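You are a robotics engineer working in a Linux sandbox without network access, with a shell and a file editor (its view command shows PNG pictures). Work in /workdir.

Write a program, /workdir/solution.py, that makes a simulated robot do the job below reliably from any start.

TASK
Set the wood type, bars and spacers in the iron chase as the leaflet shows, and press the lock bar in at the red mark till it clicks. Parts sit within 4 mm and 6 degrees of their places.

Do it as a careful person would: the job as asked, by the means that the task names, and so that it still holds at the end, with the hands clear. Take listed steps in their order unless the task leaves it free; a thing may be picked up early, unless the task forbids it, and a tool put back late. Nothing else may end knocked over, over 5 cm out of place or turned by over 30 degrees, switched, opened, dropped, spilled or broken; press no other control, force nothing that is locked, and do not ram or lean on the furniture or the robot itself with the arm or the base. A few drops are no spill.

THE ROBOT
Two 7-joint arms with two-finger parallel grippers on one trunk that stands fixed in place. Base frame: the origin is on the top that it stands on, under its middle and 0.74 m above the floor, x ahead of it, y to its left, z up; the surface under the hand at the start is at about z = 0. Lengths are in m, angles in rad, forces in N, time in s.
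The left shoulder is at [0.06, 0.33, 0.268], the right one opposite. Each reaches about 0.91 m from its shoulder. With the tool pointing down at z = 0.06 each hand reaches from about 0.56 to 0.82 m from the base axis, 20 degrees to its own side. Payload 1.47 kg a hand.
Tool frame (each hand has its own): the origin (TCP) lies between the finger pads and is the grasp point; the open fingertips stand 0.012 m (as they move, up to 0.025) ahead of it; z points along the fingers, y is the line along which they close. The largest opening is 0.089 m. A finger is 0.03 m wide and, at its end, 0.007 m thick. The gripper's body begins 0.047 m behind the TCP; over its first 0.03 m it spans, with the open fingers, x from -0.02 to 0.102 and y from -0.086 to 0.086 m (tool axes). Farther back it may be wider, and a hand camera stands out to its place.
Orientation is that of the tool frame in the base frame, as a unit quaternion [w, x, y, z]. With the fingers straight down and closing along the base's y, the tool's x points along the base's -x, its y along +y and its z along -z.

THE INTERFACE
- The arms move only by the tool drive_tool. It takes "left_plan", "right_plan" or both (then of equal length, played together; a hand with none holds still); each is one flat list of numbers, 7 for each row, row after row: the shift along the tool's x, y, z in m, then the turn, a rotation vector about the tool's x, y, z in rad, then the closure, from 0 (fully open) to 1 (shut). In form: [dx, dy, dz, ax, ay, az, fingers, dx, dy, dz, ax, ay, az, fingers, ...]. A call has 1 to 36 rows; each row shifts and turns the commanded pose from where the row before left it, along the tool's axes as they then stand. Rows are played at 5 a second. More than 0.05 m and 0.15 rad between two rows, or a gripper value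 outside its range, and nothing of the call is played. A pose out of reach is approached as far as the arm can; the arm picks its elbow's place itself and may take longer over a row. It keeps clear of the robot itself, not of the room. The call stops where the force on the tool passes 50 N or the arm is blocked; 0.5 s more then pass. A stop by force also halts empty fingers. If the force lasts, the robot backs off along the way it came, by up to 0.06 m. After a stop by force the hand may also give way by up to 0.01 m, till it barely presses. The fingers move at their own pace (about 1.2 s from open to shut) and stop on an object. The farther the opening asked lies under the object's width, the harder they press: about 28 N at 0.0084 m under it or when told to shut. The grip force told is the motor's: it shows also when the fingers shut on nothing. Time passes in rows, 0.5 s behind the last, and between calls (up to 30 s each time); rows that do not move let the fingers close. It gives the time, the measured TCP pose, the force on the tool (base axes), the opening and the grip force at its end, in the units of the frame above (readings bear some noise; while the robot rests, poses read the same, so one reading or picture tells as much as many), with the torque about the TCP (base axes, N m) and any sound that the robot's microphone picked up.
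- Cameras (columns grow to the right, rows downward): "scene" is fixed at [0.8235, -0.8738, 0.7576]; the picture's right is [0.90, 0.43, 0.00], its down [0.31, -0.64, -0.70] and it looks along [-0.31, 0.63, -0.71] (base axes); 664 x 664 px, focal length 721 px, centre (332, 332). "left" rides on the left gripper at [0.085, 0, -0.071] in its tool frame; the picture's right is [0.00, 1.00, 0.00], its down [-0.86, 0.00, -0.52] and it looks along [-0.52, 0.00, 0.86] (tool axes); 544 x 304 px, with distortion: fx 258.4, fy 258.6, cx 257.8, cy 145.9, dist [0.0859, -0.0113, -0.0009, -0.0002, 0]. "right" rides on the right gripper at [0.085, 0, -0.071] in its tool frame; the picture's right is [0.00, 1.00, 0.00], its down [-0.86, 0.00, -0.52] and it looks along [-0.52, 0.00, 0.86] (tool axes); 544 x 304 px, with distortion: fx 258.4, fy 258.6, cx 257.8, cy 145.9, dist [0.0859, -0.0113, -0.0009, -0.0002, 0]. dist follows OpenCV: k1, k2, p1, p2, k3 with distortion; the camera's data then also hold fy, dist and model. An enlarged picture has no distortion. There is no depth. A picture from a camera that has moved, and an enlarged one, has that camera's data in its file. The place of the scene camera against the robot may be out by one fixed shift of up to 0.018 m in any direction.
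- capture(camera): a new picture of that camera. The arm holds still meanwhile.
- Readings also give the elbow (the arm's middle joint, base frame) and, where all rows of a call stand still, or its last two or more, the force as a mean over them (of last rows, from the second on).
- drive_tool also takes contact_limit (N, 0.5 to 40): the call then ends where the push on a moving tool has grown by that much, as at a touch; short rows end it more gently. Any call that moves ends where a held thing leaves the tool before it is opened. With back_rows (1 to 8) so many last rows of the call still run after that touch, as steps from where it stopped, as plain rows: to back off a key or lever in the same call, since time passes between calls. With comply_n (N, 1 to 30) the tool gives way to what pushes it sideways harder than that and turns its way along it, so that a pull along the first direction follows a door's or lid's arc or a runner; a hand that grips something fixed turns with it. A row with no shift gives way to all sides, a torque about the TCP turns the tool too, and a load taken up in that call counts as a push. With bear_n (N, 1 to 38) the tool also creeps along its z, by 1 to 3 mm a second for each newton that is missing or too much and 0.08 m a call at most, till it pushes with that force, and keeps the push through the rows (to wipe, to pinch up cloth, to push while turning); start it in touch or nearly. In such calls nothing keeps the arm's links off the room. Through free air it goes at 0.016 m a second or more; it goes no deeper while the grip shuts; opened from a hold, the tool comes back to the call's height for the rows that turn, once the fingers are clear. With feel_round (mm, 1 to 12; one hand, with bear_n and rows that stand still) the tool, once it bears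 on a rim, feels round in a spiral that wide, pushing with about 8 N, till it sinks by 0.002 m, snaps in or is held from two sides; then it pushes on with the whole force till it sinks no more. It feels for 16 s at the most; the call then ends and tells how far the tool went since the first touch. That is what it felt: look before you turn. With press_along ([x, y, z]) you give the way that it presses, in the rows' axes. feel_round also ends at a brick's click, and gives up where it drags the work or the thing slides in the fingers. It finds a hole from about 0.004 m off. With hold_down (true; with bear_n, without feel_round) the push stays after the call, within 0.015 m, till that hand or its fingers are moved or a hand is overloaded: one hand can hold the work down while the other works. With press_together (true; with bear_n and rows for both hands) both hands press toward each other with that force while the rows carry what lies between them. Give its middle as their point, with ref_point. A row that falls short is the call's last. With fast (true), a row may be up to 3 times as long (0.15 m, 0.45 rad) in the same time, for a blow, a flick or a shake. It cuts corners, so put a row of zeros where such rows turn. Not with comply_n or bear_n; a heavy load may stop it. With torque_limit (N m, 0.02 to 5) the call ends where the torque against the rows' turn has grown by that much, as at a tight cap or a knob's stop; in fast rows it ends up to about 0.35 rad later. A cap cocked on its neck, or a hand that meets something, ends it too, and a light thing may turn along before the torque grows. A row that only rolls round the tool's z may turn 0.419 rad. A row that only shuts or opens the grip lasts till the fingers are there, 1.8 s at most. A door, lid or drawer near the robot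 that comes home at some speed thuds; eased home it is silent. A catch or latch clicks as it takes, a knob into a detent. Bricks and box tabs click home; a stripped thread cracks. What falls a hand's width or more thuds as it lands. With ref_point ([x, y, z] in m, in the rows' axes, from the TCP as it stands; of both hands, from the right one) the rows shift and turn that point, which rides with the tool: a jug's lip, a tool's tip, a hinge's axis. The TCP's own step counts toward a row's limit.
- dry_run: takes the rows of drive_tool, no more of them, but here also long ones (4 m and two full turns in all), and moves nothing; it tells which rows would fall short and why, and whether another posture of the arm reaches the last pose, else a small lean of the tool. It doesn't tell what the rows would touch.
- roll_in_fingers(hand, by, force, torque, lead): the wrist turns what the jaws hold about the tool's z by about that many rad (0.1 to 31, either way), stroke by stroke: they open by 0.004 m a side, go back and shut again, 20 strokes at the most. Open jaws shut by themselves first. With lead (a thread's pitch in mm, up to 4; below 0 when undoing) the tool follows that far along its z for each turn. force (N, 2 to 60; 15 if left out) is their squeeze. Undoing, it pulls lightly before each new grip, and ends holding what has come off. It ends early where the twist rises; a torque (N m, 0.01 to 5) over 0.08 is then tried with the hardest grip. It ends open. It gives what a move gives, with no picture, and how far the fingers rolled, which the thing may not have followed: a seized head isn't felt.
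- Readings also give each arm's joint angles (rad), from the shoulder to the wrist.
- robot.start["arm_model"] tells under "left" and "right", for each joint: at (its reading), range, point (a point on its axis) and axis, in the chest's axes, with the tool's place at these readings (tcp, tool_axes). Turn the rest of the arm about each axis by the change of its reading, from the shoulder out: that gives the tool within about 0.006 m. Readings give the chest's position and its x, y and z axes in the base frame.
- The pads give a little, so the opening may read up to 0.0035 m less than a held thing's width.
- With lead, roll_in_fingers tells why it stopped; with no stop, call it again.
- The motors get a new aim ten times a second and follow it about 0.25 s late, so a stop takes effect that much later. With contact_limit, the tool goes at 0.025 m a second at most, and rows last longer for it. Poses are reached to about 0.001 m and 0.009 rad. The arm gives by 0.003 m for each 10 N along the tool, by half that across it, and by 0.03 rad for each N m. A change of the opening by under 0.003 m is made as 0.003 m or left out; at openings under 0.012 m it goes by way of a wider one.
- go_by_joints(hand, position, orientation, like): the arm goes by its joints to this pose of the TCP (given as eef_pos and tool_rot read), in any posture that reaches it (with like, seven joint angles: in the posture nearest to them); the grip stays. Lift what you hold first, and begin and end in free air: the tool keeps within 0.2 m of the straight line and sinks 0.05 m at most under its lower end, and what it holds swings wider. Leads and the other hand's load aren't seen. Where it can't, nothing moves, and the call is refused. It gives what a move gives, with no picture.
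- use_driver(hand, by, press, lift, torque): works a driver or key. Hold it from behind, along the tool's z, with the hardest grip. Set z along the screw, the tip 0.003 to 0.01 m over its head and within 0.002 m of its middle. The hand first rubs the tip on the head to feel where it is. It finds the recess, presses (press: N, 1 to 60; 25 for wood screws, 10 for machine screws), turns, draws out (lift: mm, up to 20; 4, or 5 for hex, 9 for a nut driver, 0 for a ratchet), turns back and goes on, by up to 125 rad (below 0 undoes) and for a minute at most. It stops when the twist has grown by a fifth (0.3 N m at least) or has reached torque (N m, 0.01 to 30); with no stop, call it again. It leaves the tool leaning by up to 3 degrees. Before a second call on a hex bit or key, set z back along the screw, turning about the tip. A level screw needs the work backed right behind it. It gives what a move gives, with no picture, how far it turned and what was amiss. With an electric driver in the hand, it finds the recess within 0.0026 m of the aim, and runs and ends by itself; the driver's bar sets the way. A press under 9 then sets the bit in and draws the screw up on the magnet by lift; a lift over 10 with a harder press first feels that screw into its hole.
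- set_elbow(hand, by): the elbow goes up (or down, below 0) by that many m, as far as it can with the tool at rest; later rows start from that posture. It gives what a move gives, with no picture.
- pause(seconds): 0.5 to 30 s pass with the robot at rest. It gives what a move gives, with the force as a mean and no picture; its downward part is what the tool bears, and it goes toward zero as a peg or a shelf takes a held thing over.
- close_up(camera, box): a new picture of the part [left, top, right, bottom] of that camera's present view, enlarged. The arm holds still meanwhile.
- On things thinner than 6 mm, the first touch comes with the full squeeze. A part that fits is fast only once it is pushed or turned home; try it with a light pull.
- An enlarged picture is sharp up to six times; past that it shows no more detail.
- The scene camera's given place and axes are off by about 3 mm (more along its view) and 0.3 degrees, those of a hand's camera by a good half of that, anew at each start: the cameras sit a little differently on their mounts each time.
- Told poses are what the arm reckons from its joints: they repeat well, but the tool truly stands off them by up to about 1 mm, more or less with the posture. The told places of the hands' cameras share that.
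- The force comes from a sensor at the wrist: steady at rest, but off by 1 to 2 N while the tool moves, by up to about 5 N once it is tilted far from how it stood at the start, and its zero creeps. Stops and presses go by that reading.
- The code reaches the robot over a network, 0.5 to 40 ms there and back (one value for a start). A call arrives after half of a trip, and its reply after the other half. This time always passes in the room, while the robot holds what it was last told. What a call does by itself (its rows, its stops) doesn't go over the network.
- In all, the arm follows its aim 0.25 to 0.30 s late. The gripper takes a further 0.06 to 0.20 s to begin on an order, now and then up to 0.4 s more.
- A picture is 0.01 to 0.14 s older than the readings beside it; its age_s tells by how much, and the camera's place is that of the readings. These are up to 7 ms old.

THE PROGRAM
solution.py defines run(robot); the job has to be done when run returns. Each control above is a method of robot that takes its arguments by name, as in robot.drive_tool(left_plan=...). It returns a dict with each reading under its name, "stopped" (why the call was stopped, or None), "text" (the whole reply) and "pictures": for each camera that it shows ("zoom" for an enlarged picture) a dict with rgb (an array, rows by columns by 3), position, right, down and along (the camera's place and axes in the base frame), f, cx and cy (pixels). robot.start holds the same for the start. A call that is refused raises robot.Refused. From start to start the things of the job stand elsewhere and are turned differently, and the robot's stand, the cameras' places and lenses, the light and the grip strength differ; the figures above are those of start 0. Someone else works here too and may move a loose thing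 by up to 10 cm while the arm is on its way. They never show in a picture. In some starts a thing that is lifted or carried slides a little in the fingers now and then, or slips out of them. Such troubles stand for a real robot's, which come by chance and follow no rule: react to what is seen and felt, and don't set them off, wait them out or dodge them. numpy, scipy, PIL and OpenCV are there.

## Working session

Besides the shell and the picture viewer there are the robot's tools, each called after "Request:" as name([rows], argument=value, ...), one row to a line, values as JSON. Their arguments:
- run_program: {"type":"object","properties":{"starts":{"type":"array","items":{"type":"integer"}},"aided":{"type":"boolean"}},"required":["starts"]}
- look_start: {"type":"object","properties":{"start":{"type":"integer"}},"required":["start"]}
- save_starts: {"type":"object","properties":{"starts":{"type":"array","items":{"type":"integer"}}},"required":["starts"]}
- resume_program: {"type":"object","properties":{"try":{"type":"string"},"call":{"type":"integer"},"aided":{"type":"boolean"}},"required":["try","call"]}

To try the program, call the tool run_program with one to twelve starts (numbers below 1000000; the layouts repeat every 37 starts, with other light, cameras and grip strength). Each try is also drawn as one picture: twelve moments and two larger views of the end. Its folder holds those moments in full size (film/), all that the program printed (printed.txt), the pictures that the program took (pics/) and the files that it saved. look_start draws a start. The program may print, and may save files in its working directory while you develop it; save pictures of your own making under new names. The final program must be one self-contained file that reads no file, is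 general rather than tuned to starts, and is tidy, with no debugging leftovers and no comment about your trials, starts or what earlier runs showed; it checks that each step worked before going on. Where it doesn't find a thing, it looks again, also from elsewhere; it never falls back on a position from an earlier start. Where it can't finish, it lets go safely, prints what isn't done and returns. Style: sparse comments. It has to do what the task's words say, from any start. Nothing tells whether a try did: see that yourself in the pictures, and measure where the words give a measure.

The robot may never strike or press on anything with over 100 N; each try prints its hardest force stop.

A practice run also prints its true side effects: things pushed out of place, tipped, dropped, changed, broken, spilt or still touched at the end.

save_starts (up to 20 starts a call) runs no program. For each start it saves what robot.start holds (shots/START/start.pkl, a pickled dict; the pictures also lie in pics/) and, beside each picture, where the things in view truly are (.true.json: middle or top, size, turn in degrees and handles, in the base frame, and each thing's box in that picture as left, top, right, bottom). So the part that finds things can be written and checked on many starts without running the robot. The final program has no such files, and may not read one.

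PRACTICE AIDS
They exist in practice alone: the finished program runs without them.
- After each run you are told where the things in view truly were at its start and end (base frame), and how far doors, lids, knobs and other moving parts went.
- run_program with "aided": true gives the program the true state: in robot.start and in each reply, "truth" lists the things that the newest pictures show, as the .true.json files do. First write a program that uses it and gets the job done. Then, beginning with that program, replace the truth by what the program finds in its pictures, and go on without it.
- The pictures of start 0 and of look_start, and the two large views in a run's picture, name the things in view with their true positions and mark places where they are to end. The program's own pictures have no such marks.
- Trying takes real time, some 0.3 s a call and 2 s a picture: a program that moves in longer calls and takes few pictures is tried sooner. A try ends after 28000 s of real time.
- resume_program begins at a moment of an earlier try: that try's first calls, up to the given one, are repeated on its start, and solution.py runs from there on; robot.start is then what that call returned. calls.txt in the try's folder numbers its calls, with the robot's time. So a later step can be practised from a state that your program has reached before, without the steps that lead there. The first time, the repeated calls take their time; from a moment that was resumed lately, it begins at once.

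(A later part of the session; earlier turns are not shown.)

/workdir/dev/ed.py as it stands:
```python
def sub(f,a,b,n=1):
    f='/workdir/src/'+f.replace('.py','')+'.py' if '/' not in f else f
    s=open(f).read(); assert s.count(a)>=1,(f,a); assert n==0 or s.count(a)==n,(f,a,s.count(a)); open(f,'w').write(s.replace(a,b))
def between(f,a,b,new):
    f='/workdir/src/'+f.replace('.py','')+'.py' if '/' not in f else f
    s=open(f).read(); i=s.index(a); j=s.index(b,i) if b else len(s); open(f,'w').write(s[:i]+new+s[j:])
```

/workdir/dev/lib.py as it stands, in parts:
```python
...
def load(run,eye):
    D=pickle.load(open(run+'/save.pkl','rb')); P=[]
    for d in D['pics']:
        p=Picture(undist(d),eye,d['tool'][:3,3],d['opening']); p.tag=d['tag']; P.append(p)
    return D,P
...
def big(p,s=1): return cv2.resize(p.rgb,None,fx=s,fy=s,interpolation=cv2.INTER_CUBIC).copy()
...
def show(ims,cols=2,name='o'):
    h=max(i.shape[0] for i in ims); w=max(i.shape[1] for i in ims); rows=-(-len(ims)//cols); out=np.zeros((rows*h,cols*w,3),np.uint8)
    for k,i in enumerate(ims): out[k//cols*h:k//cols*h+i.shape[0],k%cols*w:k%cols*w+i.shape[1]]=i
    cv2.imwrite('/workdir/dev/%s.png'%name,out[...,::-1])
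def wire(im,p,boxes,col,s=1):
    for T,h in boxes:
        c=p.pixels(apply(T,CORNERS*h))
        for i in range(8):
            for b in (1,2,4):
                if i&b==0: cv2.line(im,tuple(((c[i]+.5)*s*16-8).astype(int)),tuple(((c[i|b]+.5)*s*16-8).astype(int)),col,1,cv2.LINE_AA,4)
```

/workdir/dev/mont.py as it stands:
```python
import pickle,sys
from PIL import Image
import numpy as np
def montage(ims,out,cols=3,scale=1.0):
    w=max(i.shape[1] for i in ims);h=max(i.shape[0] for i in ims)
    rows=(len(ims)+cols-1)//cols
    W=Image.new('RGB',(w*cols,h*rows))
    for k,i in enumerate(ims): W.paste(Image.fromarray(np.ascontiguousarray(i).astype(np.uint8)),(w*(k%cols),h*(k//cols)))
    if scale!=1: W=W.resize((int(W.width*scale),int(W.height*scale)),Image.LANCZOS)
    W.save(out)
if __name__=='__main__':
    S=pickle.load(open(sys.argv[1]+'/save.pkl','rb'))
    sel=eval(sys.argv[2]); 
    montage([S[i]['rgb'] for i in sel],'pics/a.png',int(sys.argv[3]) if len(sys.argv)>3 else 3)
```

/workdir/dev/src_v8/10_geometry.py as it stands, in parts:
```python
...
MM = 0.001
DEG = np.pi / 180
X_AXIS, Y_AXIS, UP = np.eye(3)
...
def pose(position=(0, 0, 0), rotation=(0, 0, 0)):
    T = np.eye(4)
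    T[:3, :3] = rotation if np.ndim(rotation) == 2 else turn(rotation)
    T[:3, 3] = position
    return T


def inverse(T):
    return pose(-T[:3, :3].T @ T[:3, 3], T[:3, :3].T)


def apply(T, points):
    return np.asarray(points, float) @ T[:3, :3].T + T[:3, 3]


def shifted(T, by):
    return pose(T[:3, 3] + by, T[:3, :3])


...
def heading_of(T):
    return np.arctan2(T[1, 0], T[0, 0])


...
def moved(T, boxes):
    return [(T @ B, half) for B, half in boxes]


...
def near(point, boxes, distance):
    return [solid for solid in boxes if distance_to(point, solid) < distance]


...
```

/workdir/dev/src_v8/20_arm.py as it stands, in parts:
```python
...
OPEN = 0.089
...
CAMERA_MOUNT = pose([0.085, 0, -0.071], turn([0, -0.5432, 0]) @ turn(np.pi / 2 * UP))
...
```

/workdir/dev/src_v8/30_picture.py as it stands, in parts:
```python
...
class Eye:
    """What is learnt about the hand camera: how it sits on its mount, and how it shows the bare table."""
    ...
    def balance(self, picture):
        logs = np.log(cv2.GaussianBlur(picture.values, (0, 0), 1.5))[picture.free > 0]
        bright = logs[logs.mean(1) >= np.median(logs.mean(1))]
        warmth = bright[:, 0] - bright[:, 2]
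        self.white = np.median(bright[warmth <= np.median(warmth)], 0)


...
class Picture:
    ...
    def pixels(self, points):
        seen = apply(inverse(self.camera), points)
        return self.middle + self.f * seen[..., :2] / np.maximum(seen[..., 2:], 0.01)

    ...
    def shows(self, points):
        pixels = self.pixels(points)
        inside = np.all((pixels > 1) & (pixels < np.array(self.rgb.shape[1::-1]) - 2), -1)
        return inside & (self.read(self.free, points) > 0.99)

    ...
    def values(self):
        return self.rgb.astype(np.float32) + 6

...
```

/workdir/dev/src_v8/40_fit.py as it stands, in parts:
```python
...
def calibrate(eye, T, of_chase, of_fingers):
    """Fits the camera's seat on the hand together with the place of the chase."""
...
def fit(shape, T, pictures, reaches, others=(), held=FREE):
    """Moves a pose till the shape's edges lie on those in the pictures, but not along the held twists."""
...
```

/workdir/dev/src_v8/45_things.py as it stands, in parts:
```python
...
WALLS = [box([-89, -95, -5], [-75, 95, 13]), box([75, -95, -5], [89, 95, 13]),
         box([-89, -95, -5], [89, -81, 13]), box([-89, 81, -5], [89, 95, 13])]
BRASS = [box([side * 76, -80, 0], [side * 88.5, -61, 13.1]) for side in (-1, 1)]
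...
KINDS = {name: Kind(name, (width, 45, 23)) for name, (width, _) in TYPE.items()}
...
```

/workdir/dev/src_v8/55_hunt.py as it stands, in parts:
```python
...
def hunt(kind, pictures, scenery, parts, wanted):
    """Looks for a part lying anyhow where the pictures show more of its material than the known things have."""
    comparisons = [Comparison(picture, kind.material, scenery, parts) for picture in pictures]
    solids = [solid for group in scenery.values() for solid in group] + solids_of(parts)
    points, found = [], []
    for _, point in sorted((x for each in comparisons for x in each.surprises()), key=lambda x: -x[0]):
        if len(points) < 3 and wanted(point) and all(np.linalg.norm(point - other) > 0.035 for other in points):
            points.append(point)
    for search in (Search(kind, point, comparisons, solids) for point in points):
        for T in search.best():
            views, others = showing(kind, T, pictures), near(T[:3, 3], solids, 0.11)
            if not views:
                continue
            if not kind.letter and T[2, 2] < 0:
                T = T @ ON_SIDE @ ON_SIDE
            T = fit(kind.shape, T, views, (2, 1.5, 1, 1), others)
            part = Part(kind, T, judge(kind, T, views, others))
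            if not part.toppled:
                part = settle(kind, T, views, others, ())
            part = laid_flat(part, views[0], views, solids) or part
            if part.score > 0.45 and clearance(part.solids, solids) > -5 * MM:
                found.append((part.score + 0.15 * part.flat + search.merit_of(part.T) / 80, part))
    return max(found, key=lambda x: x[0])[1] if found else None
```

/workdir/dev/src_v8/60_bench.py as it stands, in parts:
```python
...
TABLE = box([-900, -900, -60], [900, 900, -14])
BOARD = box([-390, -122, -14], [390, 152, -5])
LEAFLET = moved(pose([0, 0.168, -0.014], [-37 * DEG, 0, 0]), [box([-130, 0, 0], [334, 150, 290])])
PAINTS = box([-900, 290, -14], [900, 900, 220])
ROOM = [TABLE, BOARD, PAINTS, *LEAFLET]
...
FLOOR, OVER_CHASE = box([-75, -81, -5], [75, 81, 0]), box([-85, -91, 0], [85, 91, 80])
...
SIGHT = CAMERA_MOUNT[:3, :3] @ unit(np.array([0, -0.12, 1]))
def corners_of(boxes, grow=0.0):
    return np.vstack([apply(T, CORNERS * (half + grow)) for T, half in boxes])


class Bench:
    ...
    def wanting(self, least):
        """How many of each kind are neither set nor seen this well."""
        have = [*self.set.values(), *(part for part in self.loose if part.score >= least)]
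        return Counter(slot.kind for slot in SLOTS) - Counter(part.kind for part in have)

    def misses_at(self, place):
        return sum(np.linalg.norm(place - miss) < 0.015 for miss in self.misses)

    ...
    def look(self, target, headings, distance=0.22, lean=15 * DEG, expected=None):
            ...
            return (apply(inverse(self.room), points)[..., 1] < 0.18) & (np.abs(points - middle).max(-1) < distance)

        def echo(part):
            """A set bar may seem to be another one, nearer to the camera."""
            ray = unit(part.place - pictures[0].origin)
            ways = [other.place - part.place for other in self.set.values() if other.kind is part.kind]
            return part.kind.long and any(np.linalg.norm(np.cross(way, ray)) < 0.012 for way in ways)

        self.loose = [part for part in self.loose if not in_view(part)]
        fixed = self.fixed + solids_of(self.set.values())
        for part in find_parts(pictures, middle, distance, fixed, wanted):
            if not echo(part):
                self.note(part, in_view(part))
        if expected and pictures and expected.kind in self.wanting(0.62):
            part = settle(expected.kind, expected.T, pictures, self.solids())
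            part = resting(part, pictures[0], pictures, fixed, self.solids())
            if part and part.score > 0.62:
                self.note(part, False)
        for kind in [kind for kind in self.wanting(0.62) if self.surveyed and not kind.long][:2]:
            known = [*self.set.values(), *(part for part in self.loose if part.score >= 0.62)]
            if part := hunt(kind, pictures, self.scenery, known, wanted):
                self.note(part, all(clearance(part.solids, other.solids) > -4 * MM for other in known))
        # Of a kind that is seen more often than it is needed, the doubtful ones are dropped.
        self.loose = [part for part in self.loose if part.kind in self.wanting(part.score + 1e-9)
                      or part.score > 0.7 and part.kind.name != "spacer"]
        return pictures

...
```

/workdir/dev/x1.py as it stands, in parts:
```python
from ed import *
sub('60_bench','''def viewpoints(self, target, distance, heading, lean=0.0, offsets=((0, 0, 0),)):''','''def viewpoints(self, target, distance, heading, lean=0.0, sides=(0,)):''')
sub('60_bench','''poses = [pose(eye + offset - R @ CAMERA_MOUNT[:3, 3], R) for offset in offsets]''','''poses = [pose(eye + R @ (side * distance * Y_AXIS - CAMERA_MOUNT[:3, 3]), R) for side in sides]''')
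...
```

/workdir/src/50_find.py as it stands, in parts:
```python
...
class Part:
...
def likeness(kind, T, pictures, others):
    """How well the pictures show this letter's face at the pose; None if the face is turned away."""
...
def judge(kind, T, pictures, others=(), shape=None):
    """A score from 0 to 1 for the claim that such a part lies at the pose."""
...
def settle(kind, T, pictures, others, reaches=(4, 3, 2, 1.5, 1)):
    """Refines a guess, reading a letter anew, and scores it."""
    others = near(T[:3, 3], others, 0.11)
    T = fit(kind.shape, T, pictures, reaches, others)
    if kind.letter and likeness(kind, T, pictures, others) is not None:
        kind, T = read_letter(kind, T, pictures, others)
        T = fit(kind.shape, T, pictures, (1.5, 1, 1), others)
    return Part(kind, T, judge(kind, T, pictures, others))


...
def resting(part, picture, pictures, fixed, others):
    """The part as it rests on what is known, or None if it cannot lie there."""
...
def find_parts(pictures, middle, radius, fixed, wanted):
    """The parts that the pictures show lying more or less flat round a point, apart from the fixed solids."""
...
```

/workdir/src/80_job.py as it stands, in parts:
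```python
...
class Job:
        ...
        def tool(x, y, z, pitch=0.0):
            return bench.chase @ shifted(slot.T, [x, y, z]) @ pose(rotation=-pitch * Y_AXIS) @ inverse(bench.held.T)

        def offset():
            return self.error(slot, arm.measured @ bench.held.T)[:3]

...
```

View /workdir/dev/o1.png

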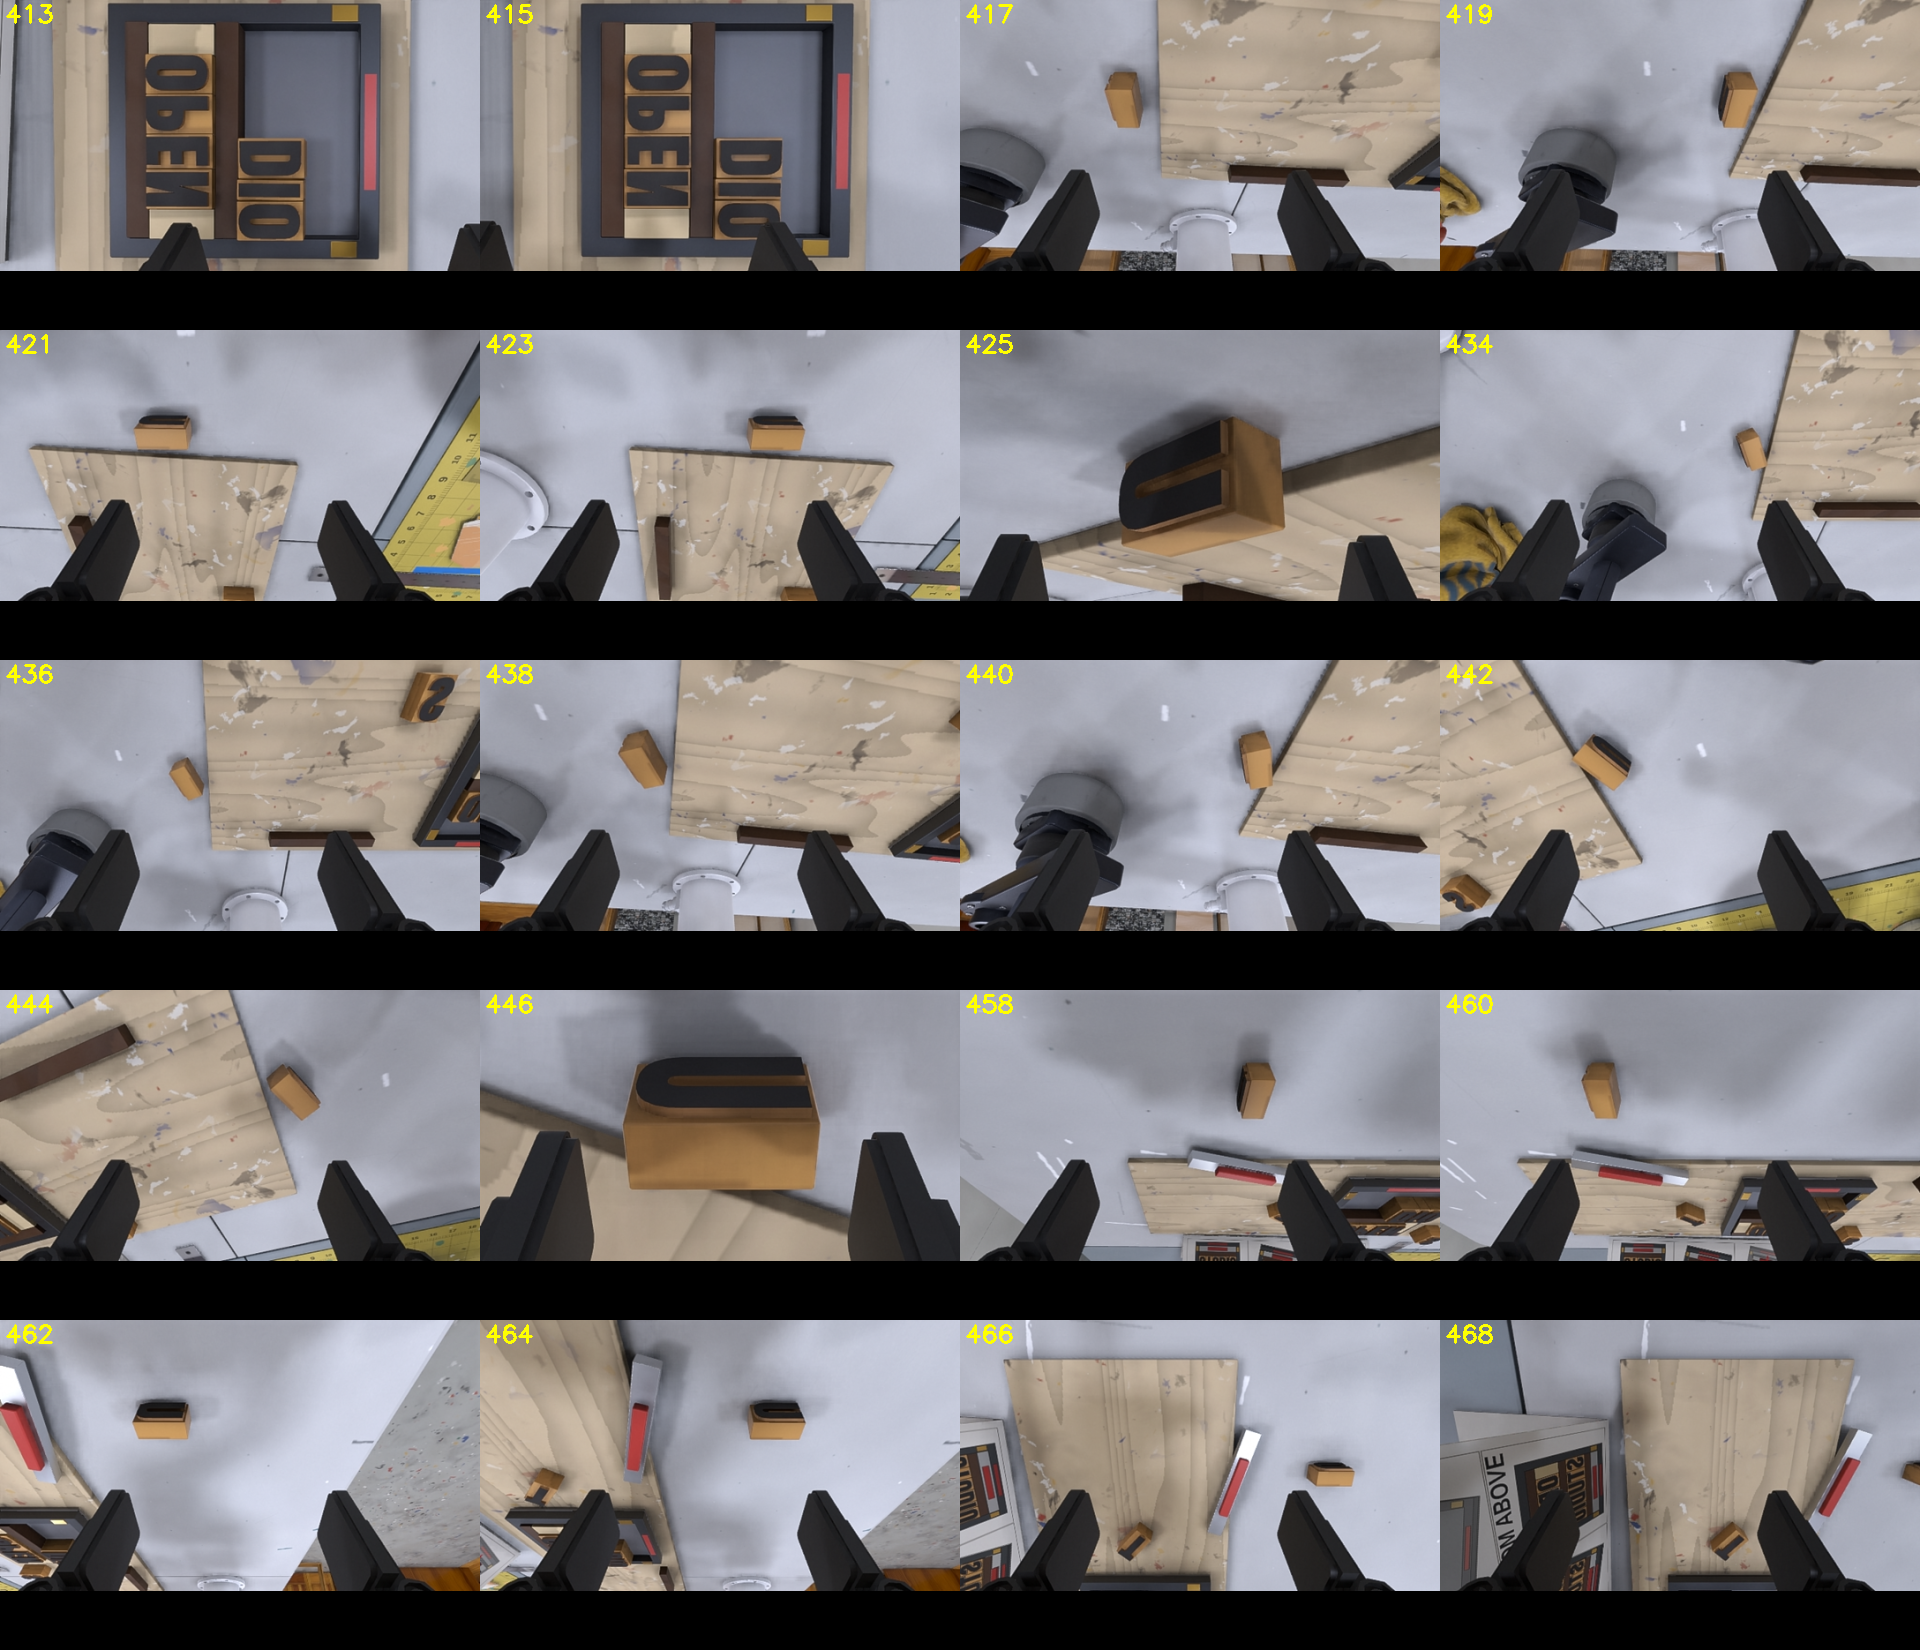

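```bash
cd /workdir/dev; cat > off.py <<'EOF'
from lib import *
def shot(run,n,eye,opening=OPEN,masked=True):
    d=json.load(open('/workdir/runs/%s/pics/%03d_zoom.json'%(run,n))); d['rgb']=cv2.imread('/workdir/runs/%s/pics/%03d_zoom.png'%(run,n))[...,::-1].copy()
    ax=Rotation.from_matrix(np.column_stack([d['right'],d['down'],d['along']])).as_matrix()
    tcp=np.array(d['position'])-ax@CAMERA_MOUNT[:3,:3].T@CAMERA_MOUNT[:3,3]
    return Picture(d,eye,tcp,opening,masked)
def setup(run='034_start28',at=(0.5197,-0.3145)):
    eye=Eye(); eye.balance(shot(run,4,eye))
    C=calibrate(eye,pose([*at,0.014],-45*DEG*UP),[shot(run,n,eye) for n in (6,9,11,14,18)],[shot(run,n,eye,masked=False) for n in (20,21)])
    e=0.0143-C[2,3]; eye.offset=shifted(eye.offset,-e*CAMERA_MOUNT[2,:3])
    return eye,shifted(C,e*UP)
def scenery(C): return {"plain": moved(C, [TABLE, PAINTS, *LEAFLET]), "pale": moved(C, [BOARD]),"iron": moved(C, [FLOOR, *WALLS]), "amber": moved(C, BRASS)}
def txt(C,p): return '%s %s up %s %.2f'%(p.kind.name,np.round(apply(inverse(C),p.place)*1e3),p.T[2,:3],p.score)
EOF
cat > o2.py <<'EOF'
from off import *
import lib
run='035_start104'; eye,C=setup(run,(0.4843,-0.35)); print(C[:3,3]*1e3,heading_of(C)/DEG,eye.offset[:3,3]*1e3,eye.white)
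fixed=moved(C,ROOM)+moved(C,[FLOOR,*WALLS]); ims=[]
_j=lib.laid_flat
def lf(part,*a):
    x=_j(part,*a)
    if part.kind.letter: print('     claim',txt(C,part),'->',x and txt(C,x)); CL.append(part)
    return x
lib.laid_flat=lf
for ns,target,dist in (((458,460,462,464),(0.25,-0.245,0),0.22),((417,419,421,423),(-0.41,0.0,0),0.22)):
    pics=[shot(run,n,eye) for n in ns]; middle=np.r_[apply(C,target)[:2],C[2,3]+15*MM]; CL=[]
    wanted=lambda x:(apply(inverse(C),x)[...,1]<0.18)&(np.abs(x-middle).max(-1)<dist)
    found=find_parts(pics,middle,dist,fixed,wanted); print(ns,[txt(C,p) for p in found])
    h=hunt(KINDS['U'],pics,scenery(C),[p for p in found if p.score>0.62],wanted); print('hunt',h and txt(C,h))
    for p in pics:
        im=big(p,2)
        for q in CL: wire(im,p,q.solids,(255,0,0),2)
        for q in found+[h]*bool(h): wire(im,p,q.solids,(0,255,0),2)
        u=(p.pixels(middle-0.015*UP)*2).astype(int); ims.append(im[max(u[1]-150,0):u[1]+150,max(u[0]-200,0):u[0]+200])
show(ims,4)
EOF
OMP_NUM_THREADS=1 python3 o2.py
```

```text
[ 483.28 -349.92   14.3 ] -44.9939225336565 [ 0.22 -1.05  1.49] [5.33 5.35 5.42]
(458, 460, 462, 464) ['lock [ 237. -118.    6.] up [-0.  0.  1.] 0.73']
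     claim U [ 251. -245.   -0.] up [ 1.    0.02 -0.01] 0.72 -> U [ 251. -245.   -1.] up [ 1.  0. -0.] 0.72
hunt U [ 251. -245.   -1.] up [ 1.  0. -0.] 0.72
(417, 419, 421, 423) ['bar [-229.  -88.    4.] up [0. 0. 1.] 0.77', 'bar [-241.  -68.    7.] up [0.02 0.26 0.96] 0.46']
     claim U [-421.   17.   -0.] up [ 1.    0.02 -0.01] 0.75 -> U [-421.   17.   -1.] up [ 1.  0. -0.] 0.75
     claim U [-417.   17.    0.] up [-0.99  0.01  0.11] 0.49 -> U [-417.   17.   -1.] up [-1.  0.  0.] 0.55
hunt U [-421.   17.   -1.] up [ 1.  0. -0.] 0.75
```

View /workdir/dev/o.png

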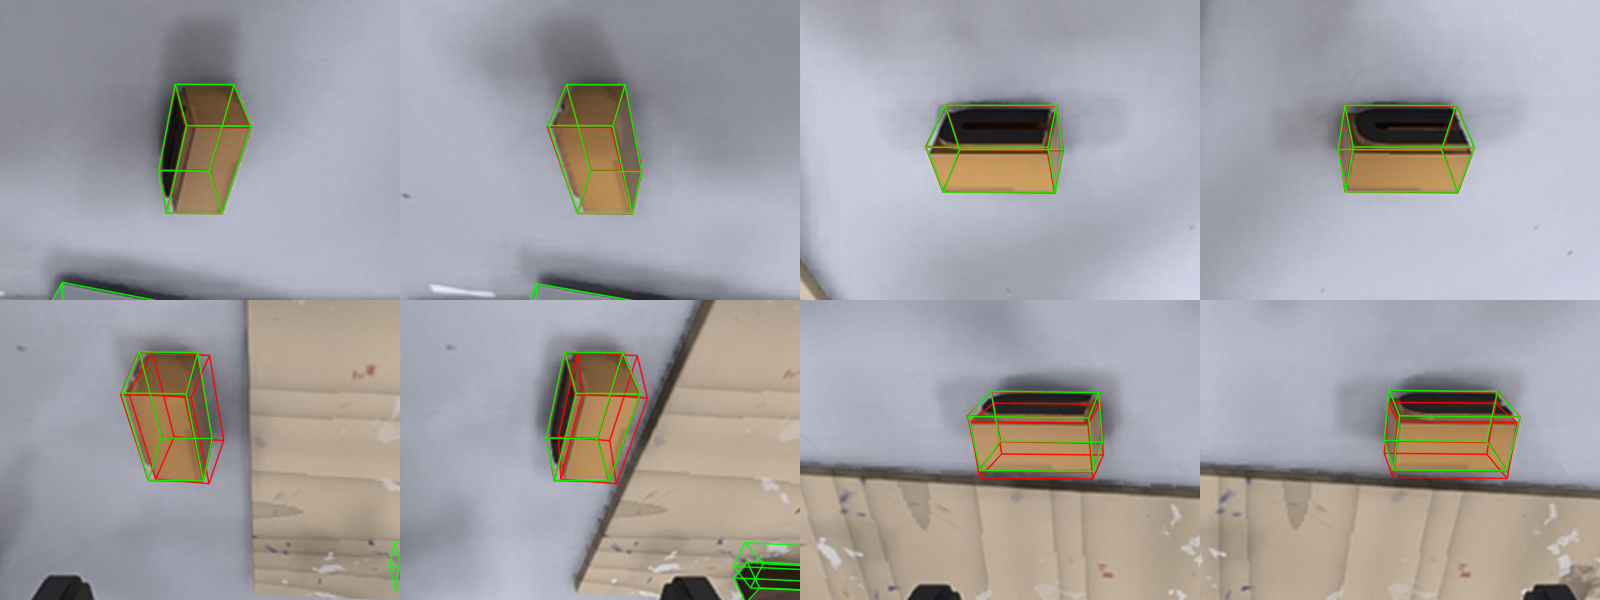

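```bash
cd /workdir/dev; cat > o3.py <<'EOF'
from off import *
import lib
run='035_start104'; eye,C=setup(run,(0.4843,-0.35))
fixed=moved(C,ROOM)+moved(C,[FLOOR,*WALLS])
pics=[shot(run,n,eye) for n in (458,460,462,464)]; middle=np.r_[apply(C,(0.25,-0.245,0))[:2],C[2,3]+15*MM]
wanted=lambda x:(apply(inverse(C),x)[...,1]<0.18)&(np.abs(x-middle).max(-1)<0.22)
U=hunt(KINDS['U'],pics,scenery(C),[],wanted); print(txt(C,U))
for d in ((0,0,0),(-1,0,0),(1,1,0)):
    p=settle(U.kind,shifted(U.T,np.array(d)*MM),pics,fixed); r=resting(p,pics[0],pics,fixed,fixed); print('expected',txt(C,p),r and txt(C,r))
ns=sorted(int(f[-12:-9]) for f in glob.glob('/workdir/runs/%s/pics/*_zoom.png'%run)); ns=[n for n in ns if n>464]
for a,b in zip(ns[::2],ns[1::2]):
    pics=[shot(run,n,eye) for n in (a,b)]
    vis=[p.shows(corners_of(U.solids)).mean() for p in pics]
    if max(vis)<0.5: continue
    o=np.mean([p.origin for p in pics],0); t=o+0.29*pics[0].tool[:3,:3]@SIGHT; middle=np.r_[t[:2],C[2,3]+15*MM]
    wanted=lambda x:(apply(inverse(C),x)[...,1]<0.18)&(np.abs(x-middle).max(-1)<0.29)
    found=find_parts(pics,middle,0.29,fixed,wanted)
    h=hunt(KINDS['U'],pics,scenery(C),[p for p in found if p.score>0.62],wanted)
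    print(a,b,np.round(apply(inverse(C),t)*1e3),vis,[txt(C,p) for p in found if np.linalg.norm(p.place-U.place)<0.05],'HUNT',h and txt(C,h))
EOF
OMP_NUM_THREADS=1 python3 o3.py
```

```text
U [ 251. -245.   -1.] up [ 1.  0. -0.] 0.72
expected O [ 251. -245.   -0.] up [ 1.    0.02 -0.01] 0.70 O [ 251. -245.   -1.] up [ 1.  0. -0.] 0.70
expected O [ 251. -245.   -0.] up [ 1.    0.02 -0.01] 0.70 O [ 251. -245.   -1.] up [ 1.  0. -0.] 0.70
expected O [ 251. -245.   -0.] up [ 1.    0.02 -0.01] 0.70 O [ 251. -245.   -1.] up [ 1.  0. -0.] 0.70
466 468 [320.  15.  -1.] [np.float64(1.0), np.float64(0.25)] [] HUNT U [ 251. -246.   -1.] up [-1.  0. -0.] 0.62
470 472 [ 251. -201.  -56.] [np.float64(1.0), np.float64(1.0)] [] HUNT U [ 251. -245.   -1.] up [ 1.  0. -0.] 0.75
475 477 [ 205. -247.  -55.] [np.float64(1.0), np.float64(1.0)] [] HUNT U [ 251. -245.   -1.] up [ 1.  0. -0.] 0.71
479 481 [171.  15.  -1.] [np.float64(1.0), np.float64(0.0)] [] HUNT D [-18. -20.  12.] up [-0.  0.  1.] 0.63
483 485 [ 253. -202.  -56.] [np.float64(1.0), np.float64(1.0)] [] HUNT U [ 251. -245.   -1.] up [-1. -0. -0.] 0.66
487 489 [ 207. -245.  -55.] [np.float64(1.0), np.float64(1.0)] [] HUNT U [ 251. -244.   -1.] up [ 1.  0. -0.] 0.69
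510 512 [ 300. -171.   -1.] [np.float64(1.0), np.float64(1.0)] [] HUNT U [ 251. -245.   -1.] up [ 1.  0. -0.] 0.67
514 516 [ 250. -200.  -55.] [np.float64(1.0), np.float64(1.0)] [] HUNT U [ 251. -245.   -1.] up [ 1.  0. -0.] 0.70
518 520 [ 206. -245.  -56.] [np.float64(1.0), np.float64(1.0)] [] HUNT U [ 251. -245.   -1.] up [ 1.  0. -0.] 0.69
547 549 [320.  15.  -1.] [np.float64(0.0), np.float64(0.75)] [] HUNT U [ 250. -246.   -1.] up [ 1. -0. -0.] 0.59
552 554 [172.  16.  -1.] [np.float64(0.5), np.float64(0.0)] [] HUNT O [38. 43. 12.] up [ 0. -0.  1.] 0.63
560 562 [ 0.  0. 29.] [np.float64(0.5), np.float64(0.0)] [] HUNT P [11. 42. 12.] up [0. 0. 1.] 0.52
573 575 [ 299. -169.   -0.] [np.float64(1.0), np.float64(0.75)] [] HUNT U [ 250. -245.   -1.] up [1. 0. 0.] 0.62
577 580 [ 100. -198.   -1.] [np.float64(1.0), np.float64(1.0)] [] HUNT U [ 251. -245.   -1.] up [-1. -0. -0.] 0.76
582 584 [ 250. -201.  -56.] [np.float64(1.0), np.float64(1.0)] [] HUNT U [ 251. -245.   -1.] up [ 1.  0. -0.] 0.73
586 588 [ 207. -247.  -56.] [np.float64(1.0), np.float64(1.0)] [] HUNT U [ 251. -244.   -1.] up [ 1. -0. -0.] 0.69
```

```bash
cd /workdir/dev; cat > e3.py <<'EOF'
from ed import *
sub('50_find','''    """Refines a guess, reading a letter anew, and scores it."""
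    others = near(T[:3, 3], others, 0.11)
    T = fit(kind.shape, T, pictures, reaches, others)
    if kind.letter and likeness(kind, T, pictures, others) is not None:
''','''    """Refines a guess and scores it; a letter that lies face up is read anew."""
    others = near(T[:3, 3], others, 0.11)
    T = fit(kind.shape, T, pictures, reaches, others)
    if kind.letter and not Part(kind, T).toppled and likeness(kind, T, pictures, others) is not None:
''')
sub('55_hunt','''            T = fit(kind.shape, T, views, (2, 1.5, 1, 1), others)
            part = Part(kind, T, judge(kind, T, views, others))
            if not part.toppled:
                part = settle(kind, T, views, others, ())
''','''            part = settle(kind, T, views, others, (2, 1.5, 1, 1))
''')
sub('60_bench','''    def misses_at(self, place):''','''    def needed(self, part):
        """Whether the forme has room for a loose part besides those of its kind that are seen better."""
        return part.kind in self.wanting(part.score + 1e-9)

    def misses_at(self, place):''')
sub('60_bench','''(part for part in self.loose if part.score >= 0.62)]''','''(part for part in self.loose if part.score >= 0.62 and self.needed(part))]''')
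sub('60_bench','''        # Of a kind that is seen more often than it is needed, the doubtful ones are dropped.
        self.loose = [part for part in self.loose if part.kind in self.wanting(part.score + 1e-9)
                      or part.score > 0.7 and part.kind.name != "spacer"]
''','''        self.loose = [part for part in self.loose
                      if self.needed(part) or part.score > 0.7 and part.kind.name != "spacer"]
''')
EOF
python3 e3.py; OMP_NUM_THREADS=1 python3 o3.py | head -5; cat ev.sh; sed -n '70,200p' hook.py
python3 - <<'EOF'
import glob,json
for d in sorted(glob.glob('/workdir/shots/*'),key=lambda s:int(s.split('/')[-1])):
    T={}
    for f in glob.glob(d+'/pics/*.true.json'):
        j=json.load(open(f)); j=j if isinstance(j,list) else j.get('things',j)
        for t in j: T[t['name'],tuple(t.get('centre',t.get('middle',[0])))]=t
    odd=[(t['name'][-8:],t.get('tilt'),t['centre']) for t in T.values() if any(w in t['name'] for w in('letter','spacer',' bar')) and (t.get('tilt',0)>8 or t['centre'][2]<0.016)]
    if odd: print(d.split('/')[-1],odd)
EOF
```

```text
U [ 251. -245.   -1.] up [ 1.  0. -0.] 0.72
expected U [ 251. -245.   -0.] up [ 1.    0.02 -0.01] 0.72 U [ 251. -245.   -1.] up [ 1.  0. -0.] 0.72
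expected U [ 251. -245.   -0.] up [ 1.    0.02 -0.01] 0.72 U [ 251. -245.   -1.] up [ 1.  0. -0.] 0.72
expected U [ 251. -245.   -0.] up [ 1.    0.02 -0.01] 0.72 U [ 251. -245.   -1.] up [ 1.  0. -0.] 0.72
466 468 [320.  15.  -1.] [np.float64(1.0), np.float64(0.25)] [] HUNT U [ 251. -246.   -1.] up [-1.  0. -0.] 0.62
#!/bin/bash
# events of runs: ev.sh PREFIX [width]
for d in /workdir/runs/$1*; do echo "== $(basename $d) $(grep real $d/log.txt)"; grep -hE 'CHAOS [dt]|TROUBLE|STRAY|hunt|dragged|Trace|HOPELESS|left the tool|REFUSED' $d/log.txt | sed 's/inspect \([0-9/]*\).*STRAY/\1 STRAY/; s/TRUE-EST//; s/  */ /g' | cut -c1-${2:-110}; done
wrapm(Job, 'see_held', a_held)
wrapm(Job, 'touch_top', lambda j, r, part: log('  ', N(), 'touched', part.kind.name, r if r is None else '%.1f' % (r * 1e3), true_of(part)))
wrapm(Job, 'dislodge', lambda j, r, part: log('  ', N(), 'dragged', parts_text(j.bench, [part])))
wrapm(Bench, 'feel_floor', lambda b, r: log(N(), 'floor', r))
wrapm(Job, 'release', lambda j, r: log('  ', N(), 'released', rel(r.T, j.bench.chase @ (next(s for s in SLOTS if s not in j.bench.set).T if j.bench.near_chase(r.place, 0) else np.eye(4)))))
wrapm(Job, 'push', lambda j, r, slot, toward, beyond=0: log('  ', N(), 'pushed' if r else 'nopush', SLOTS.index(slot), ['back', 'left', 'front', 'right'][int(round(toward / np.pi * 2))], j.error(slot, j.bench.set[slot].T)[:2] * 1e3, 'opening %.0f' % (j.arm.opening * 1e3)))
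def a_inspect(j, r):
    b = j.bench; L = list(b.set.items()); full = len(L) == 16 or len(L) != j.before
    E = {s: j.error(s, p.T) for s, p in L}
    log('  ', N(), 'inspect %d/%d' % (len(L), j.before), ' '.join('%s(%.1f,%.1f,%.1f|%.2f)' % (p.kind.name[:2], *(E[s][:2] * 1e3), E[s][3] / DEG, p.score) for s, p in L if full or s is L[-1][0] or p.score < .65 or np.hypot(*E[s][:2]) > 2.5 * MM or abs(E[s][3]) > 2.5 * DEG), true_of(L[-1][1]) if L else '', ('STRAY ' + parts_text(b, b.loose[len(L) - j.before:])) if len(L) != j.before else '')
wrapm(Job, 'inspect', a_inspect, lambda j: setattr(j, 'before', len(j.bench.set)))
def kkey(k): return k.name if k.name != 'block' else 'block' + BLOCKS[k].name
ALLK = {**KINDS, **{'block'+n:KINDS[n] for n in 'OEI'}}
def save(j):
    b = j.bench
    STATES[j.robot.n] = dict(chase=b.chase, room=b.room, loose=[(kkey(p.kind), p.T, p.score) for p in b.loose], set=[(SLOTS.index(s), p.T) for s, p in b.set.items()], eye=(b.eye.offset, b.eye.white), aim=j.arm.aim, asked=j.arm.asked)
wrapm(Job, 'step', before=save)
for _n in ('lower', 'put_down', 'move_aside', 'press', 'fill', 'leave'): wrapm(Job, _n)
wrapm(Job, 'recover', lambda j, r: log(N(), 'recovered'))
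_init = Job.__init__
def _i(self, robot):
    JOB[0] = self; _init(self, robot)
    if RESUME:
        s, b = RESUME['state'], self.bench
        b.chase, b.room = s['chase'], s.get('room', s['chase']); b.eye.offset, b.eye.white = s['eye']; self.arm.aim, self.arm.asked = s['aim'], s['asked']
        b.loose = [Part(ALLK[n], T, sc) for n, T, sc in s['loose']]; b.set = {SLOTS[i]: Part(SLOTS[i].kind, T) for i, T in s['set']}
        b.surveyed = True; self.park_other_hand = b.find_chase = lambda: None
        def work():
            del b.look_round
            if 'meddle' in globals(): meddle(self)
            Job.work(self)
        b.look_round = lambda *a: None; self.work = work
Job.__init__ = _i
_run = run
def run(robot):
    spy = Spy(robot); t = time.time()
    if RESUME: spy.start = {**RESUME['start'], **RESUME['reply']}; spy.n = RESUME['n']
    first = spy.n
    try: _run(spy)
    except Exception: log(traceback.format_exc()); print(traceback.format_exc()[-300:])
    finally:
        log('real %.0f s' % (time.time() - t))
        pickle.dump(dict(start=spy.start, rec=REC, first=first, states=STATES, looks=LOOKS), open('rec.pkl', 'wb'))
1 [('lock bar', 11, [0.648, -0.628, 0.018])]
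6 [('ture bar', 13, [0.254, -0.221, 0.017])]
7 [('letter o', 21, [0.88, -0.456, 0.02])]
8 [('letter o', 19, [0.892, -0.466, 0.019]), ('letter n', 18, [0.852, -0.546, 0.019]), ('lock bar', 16, [0.661, -0.63, 0.02])]
10 [('ture bar', 11, [0.24, -0.278, 0.017])]
12 [('letter o', 21, [0.888, -0.461, 0.019])]
16 [('letter u', 90, [0.225, -0.023, 0.013])]
17 [('ture bar', 12, [0.333, -0.305, 0.017])]
```

```bash
cd /workdir; python3 dev/build.py
```

```text
2081 lines
```

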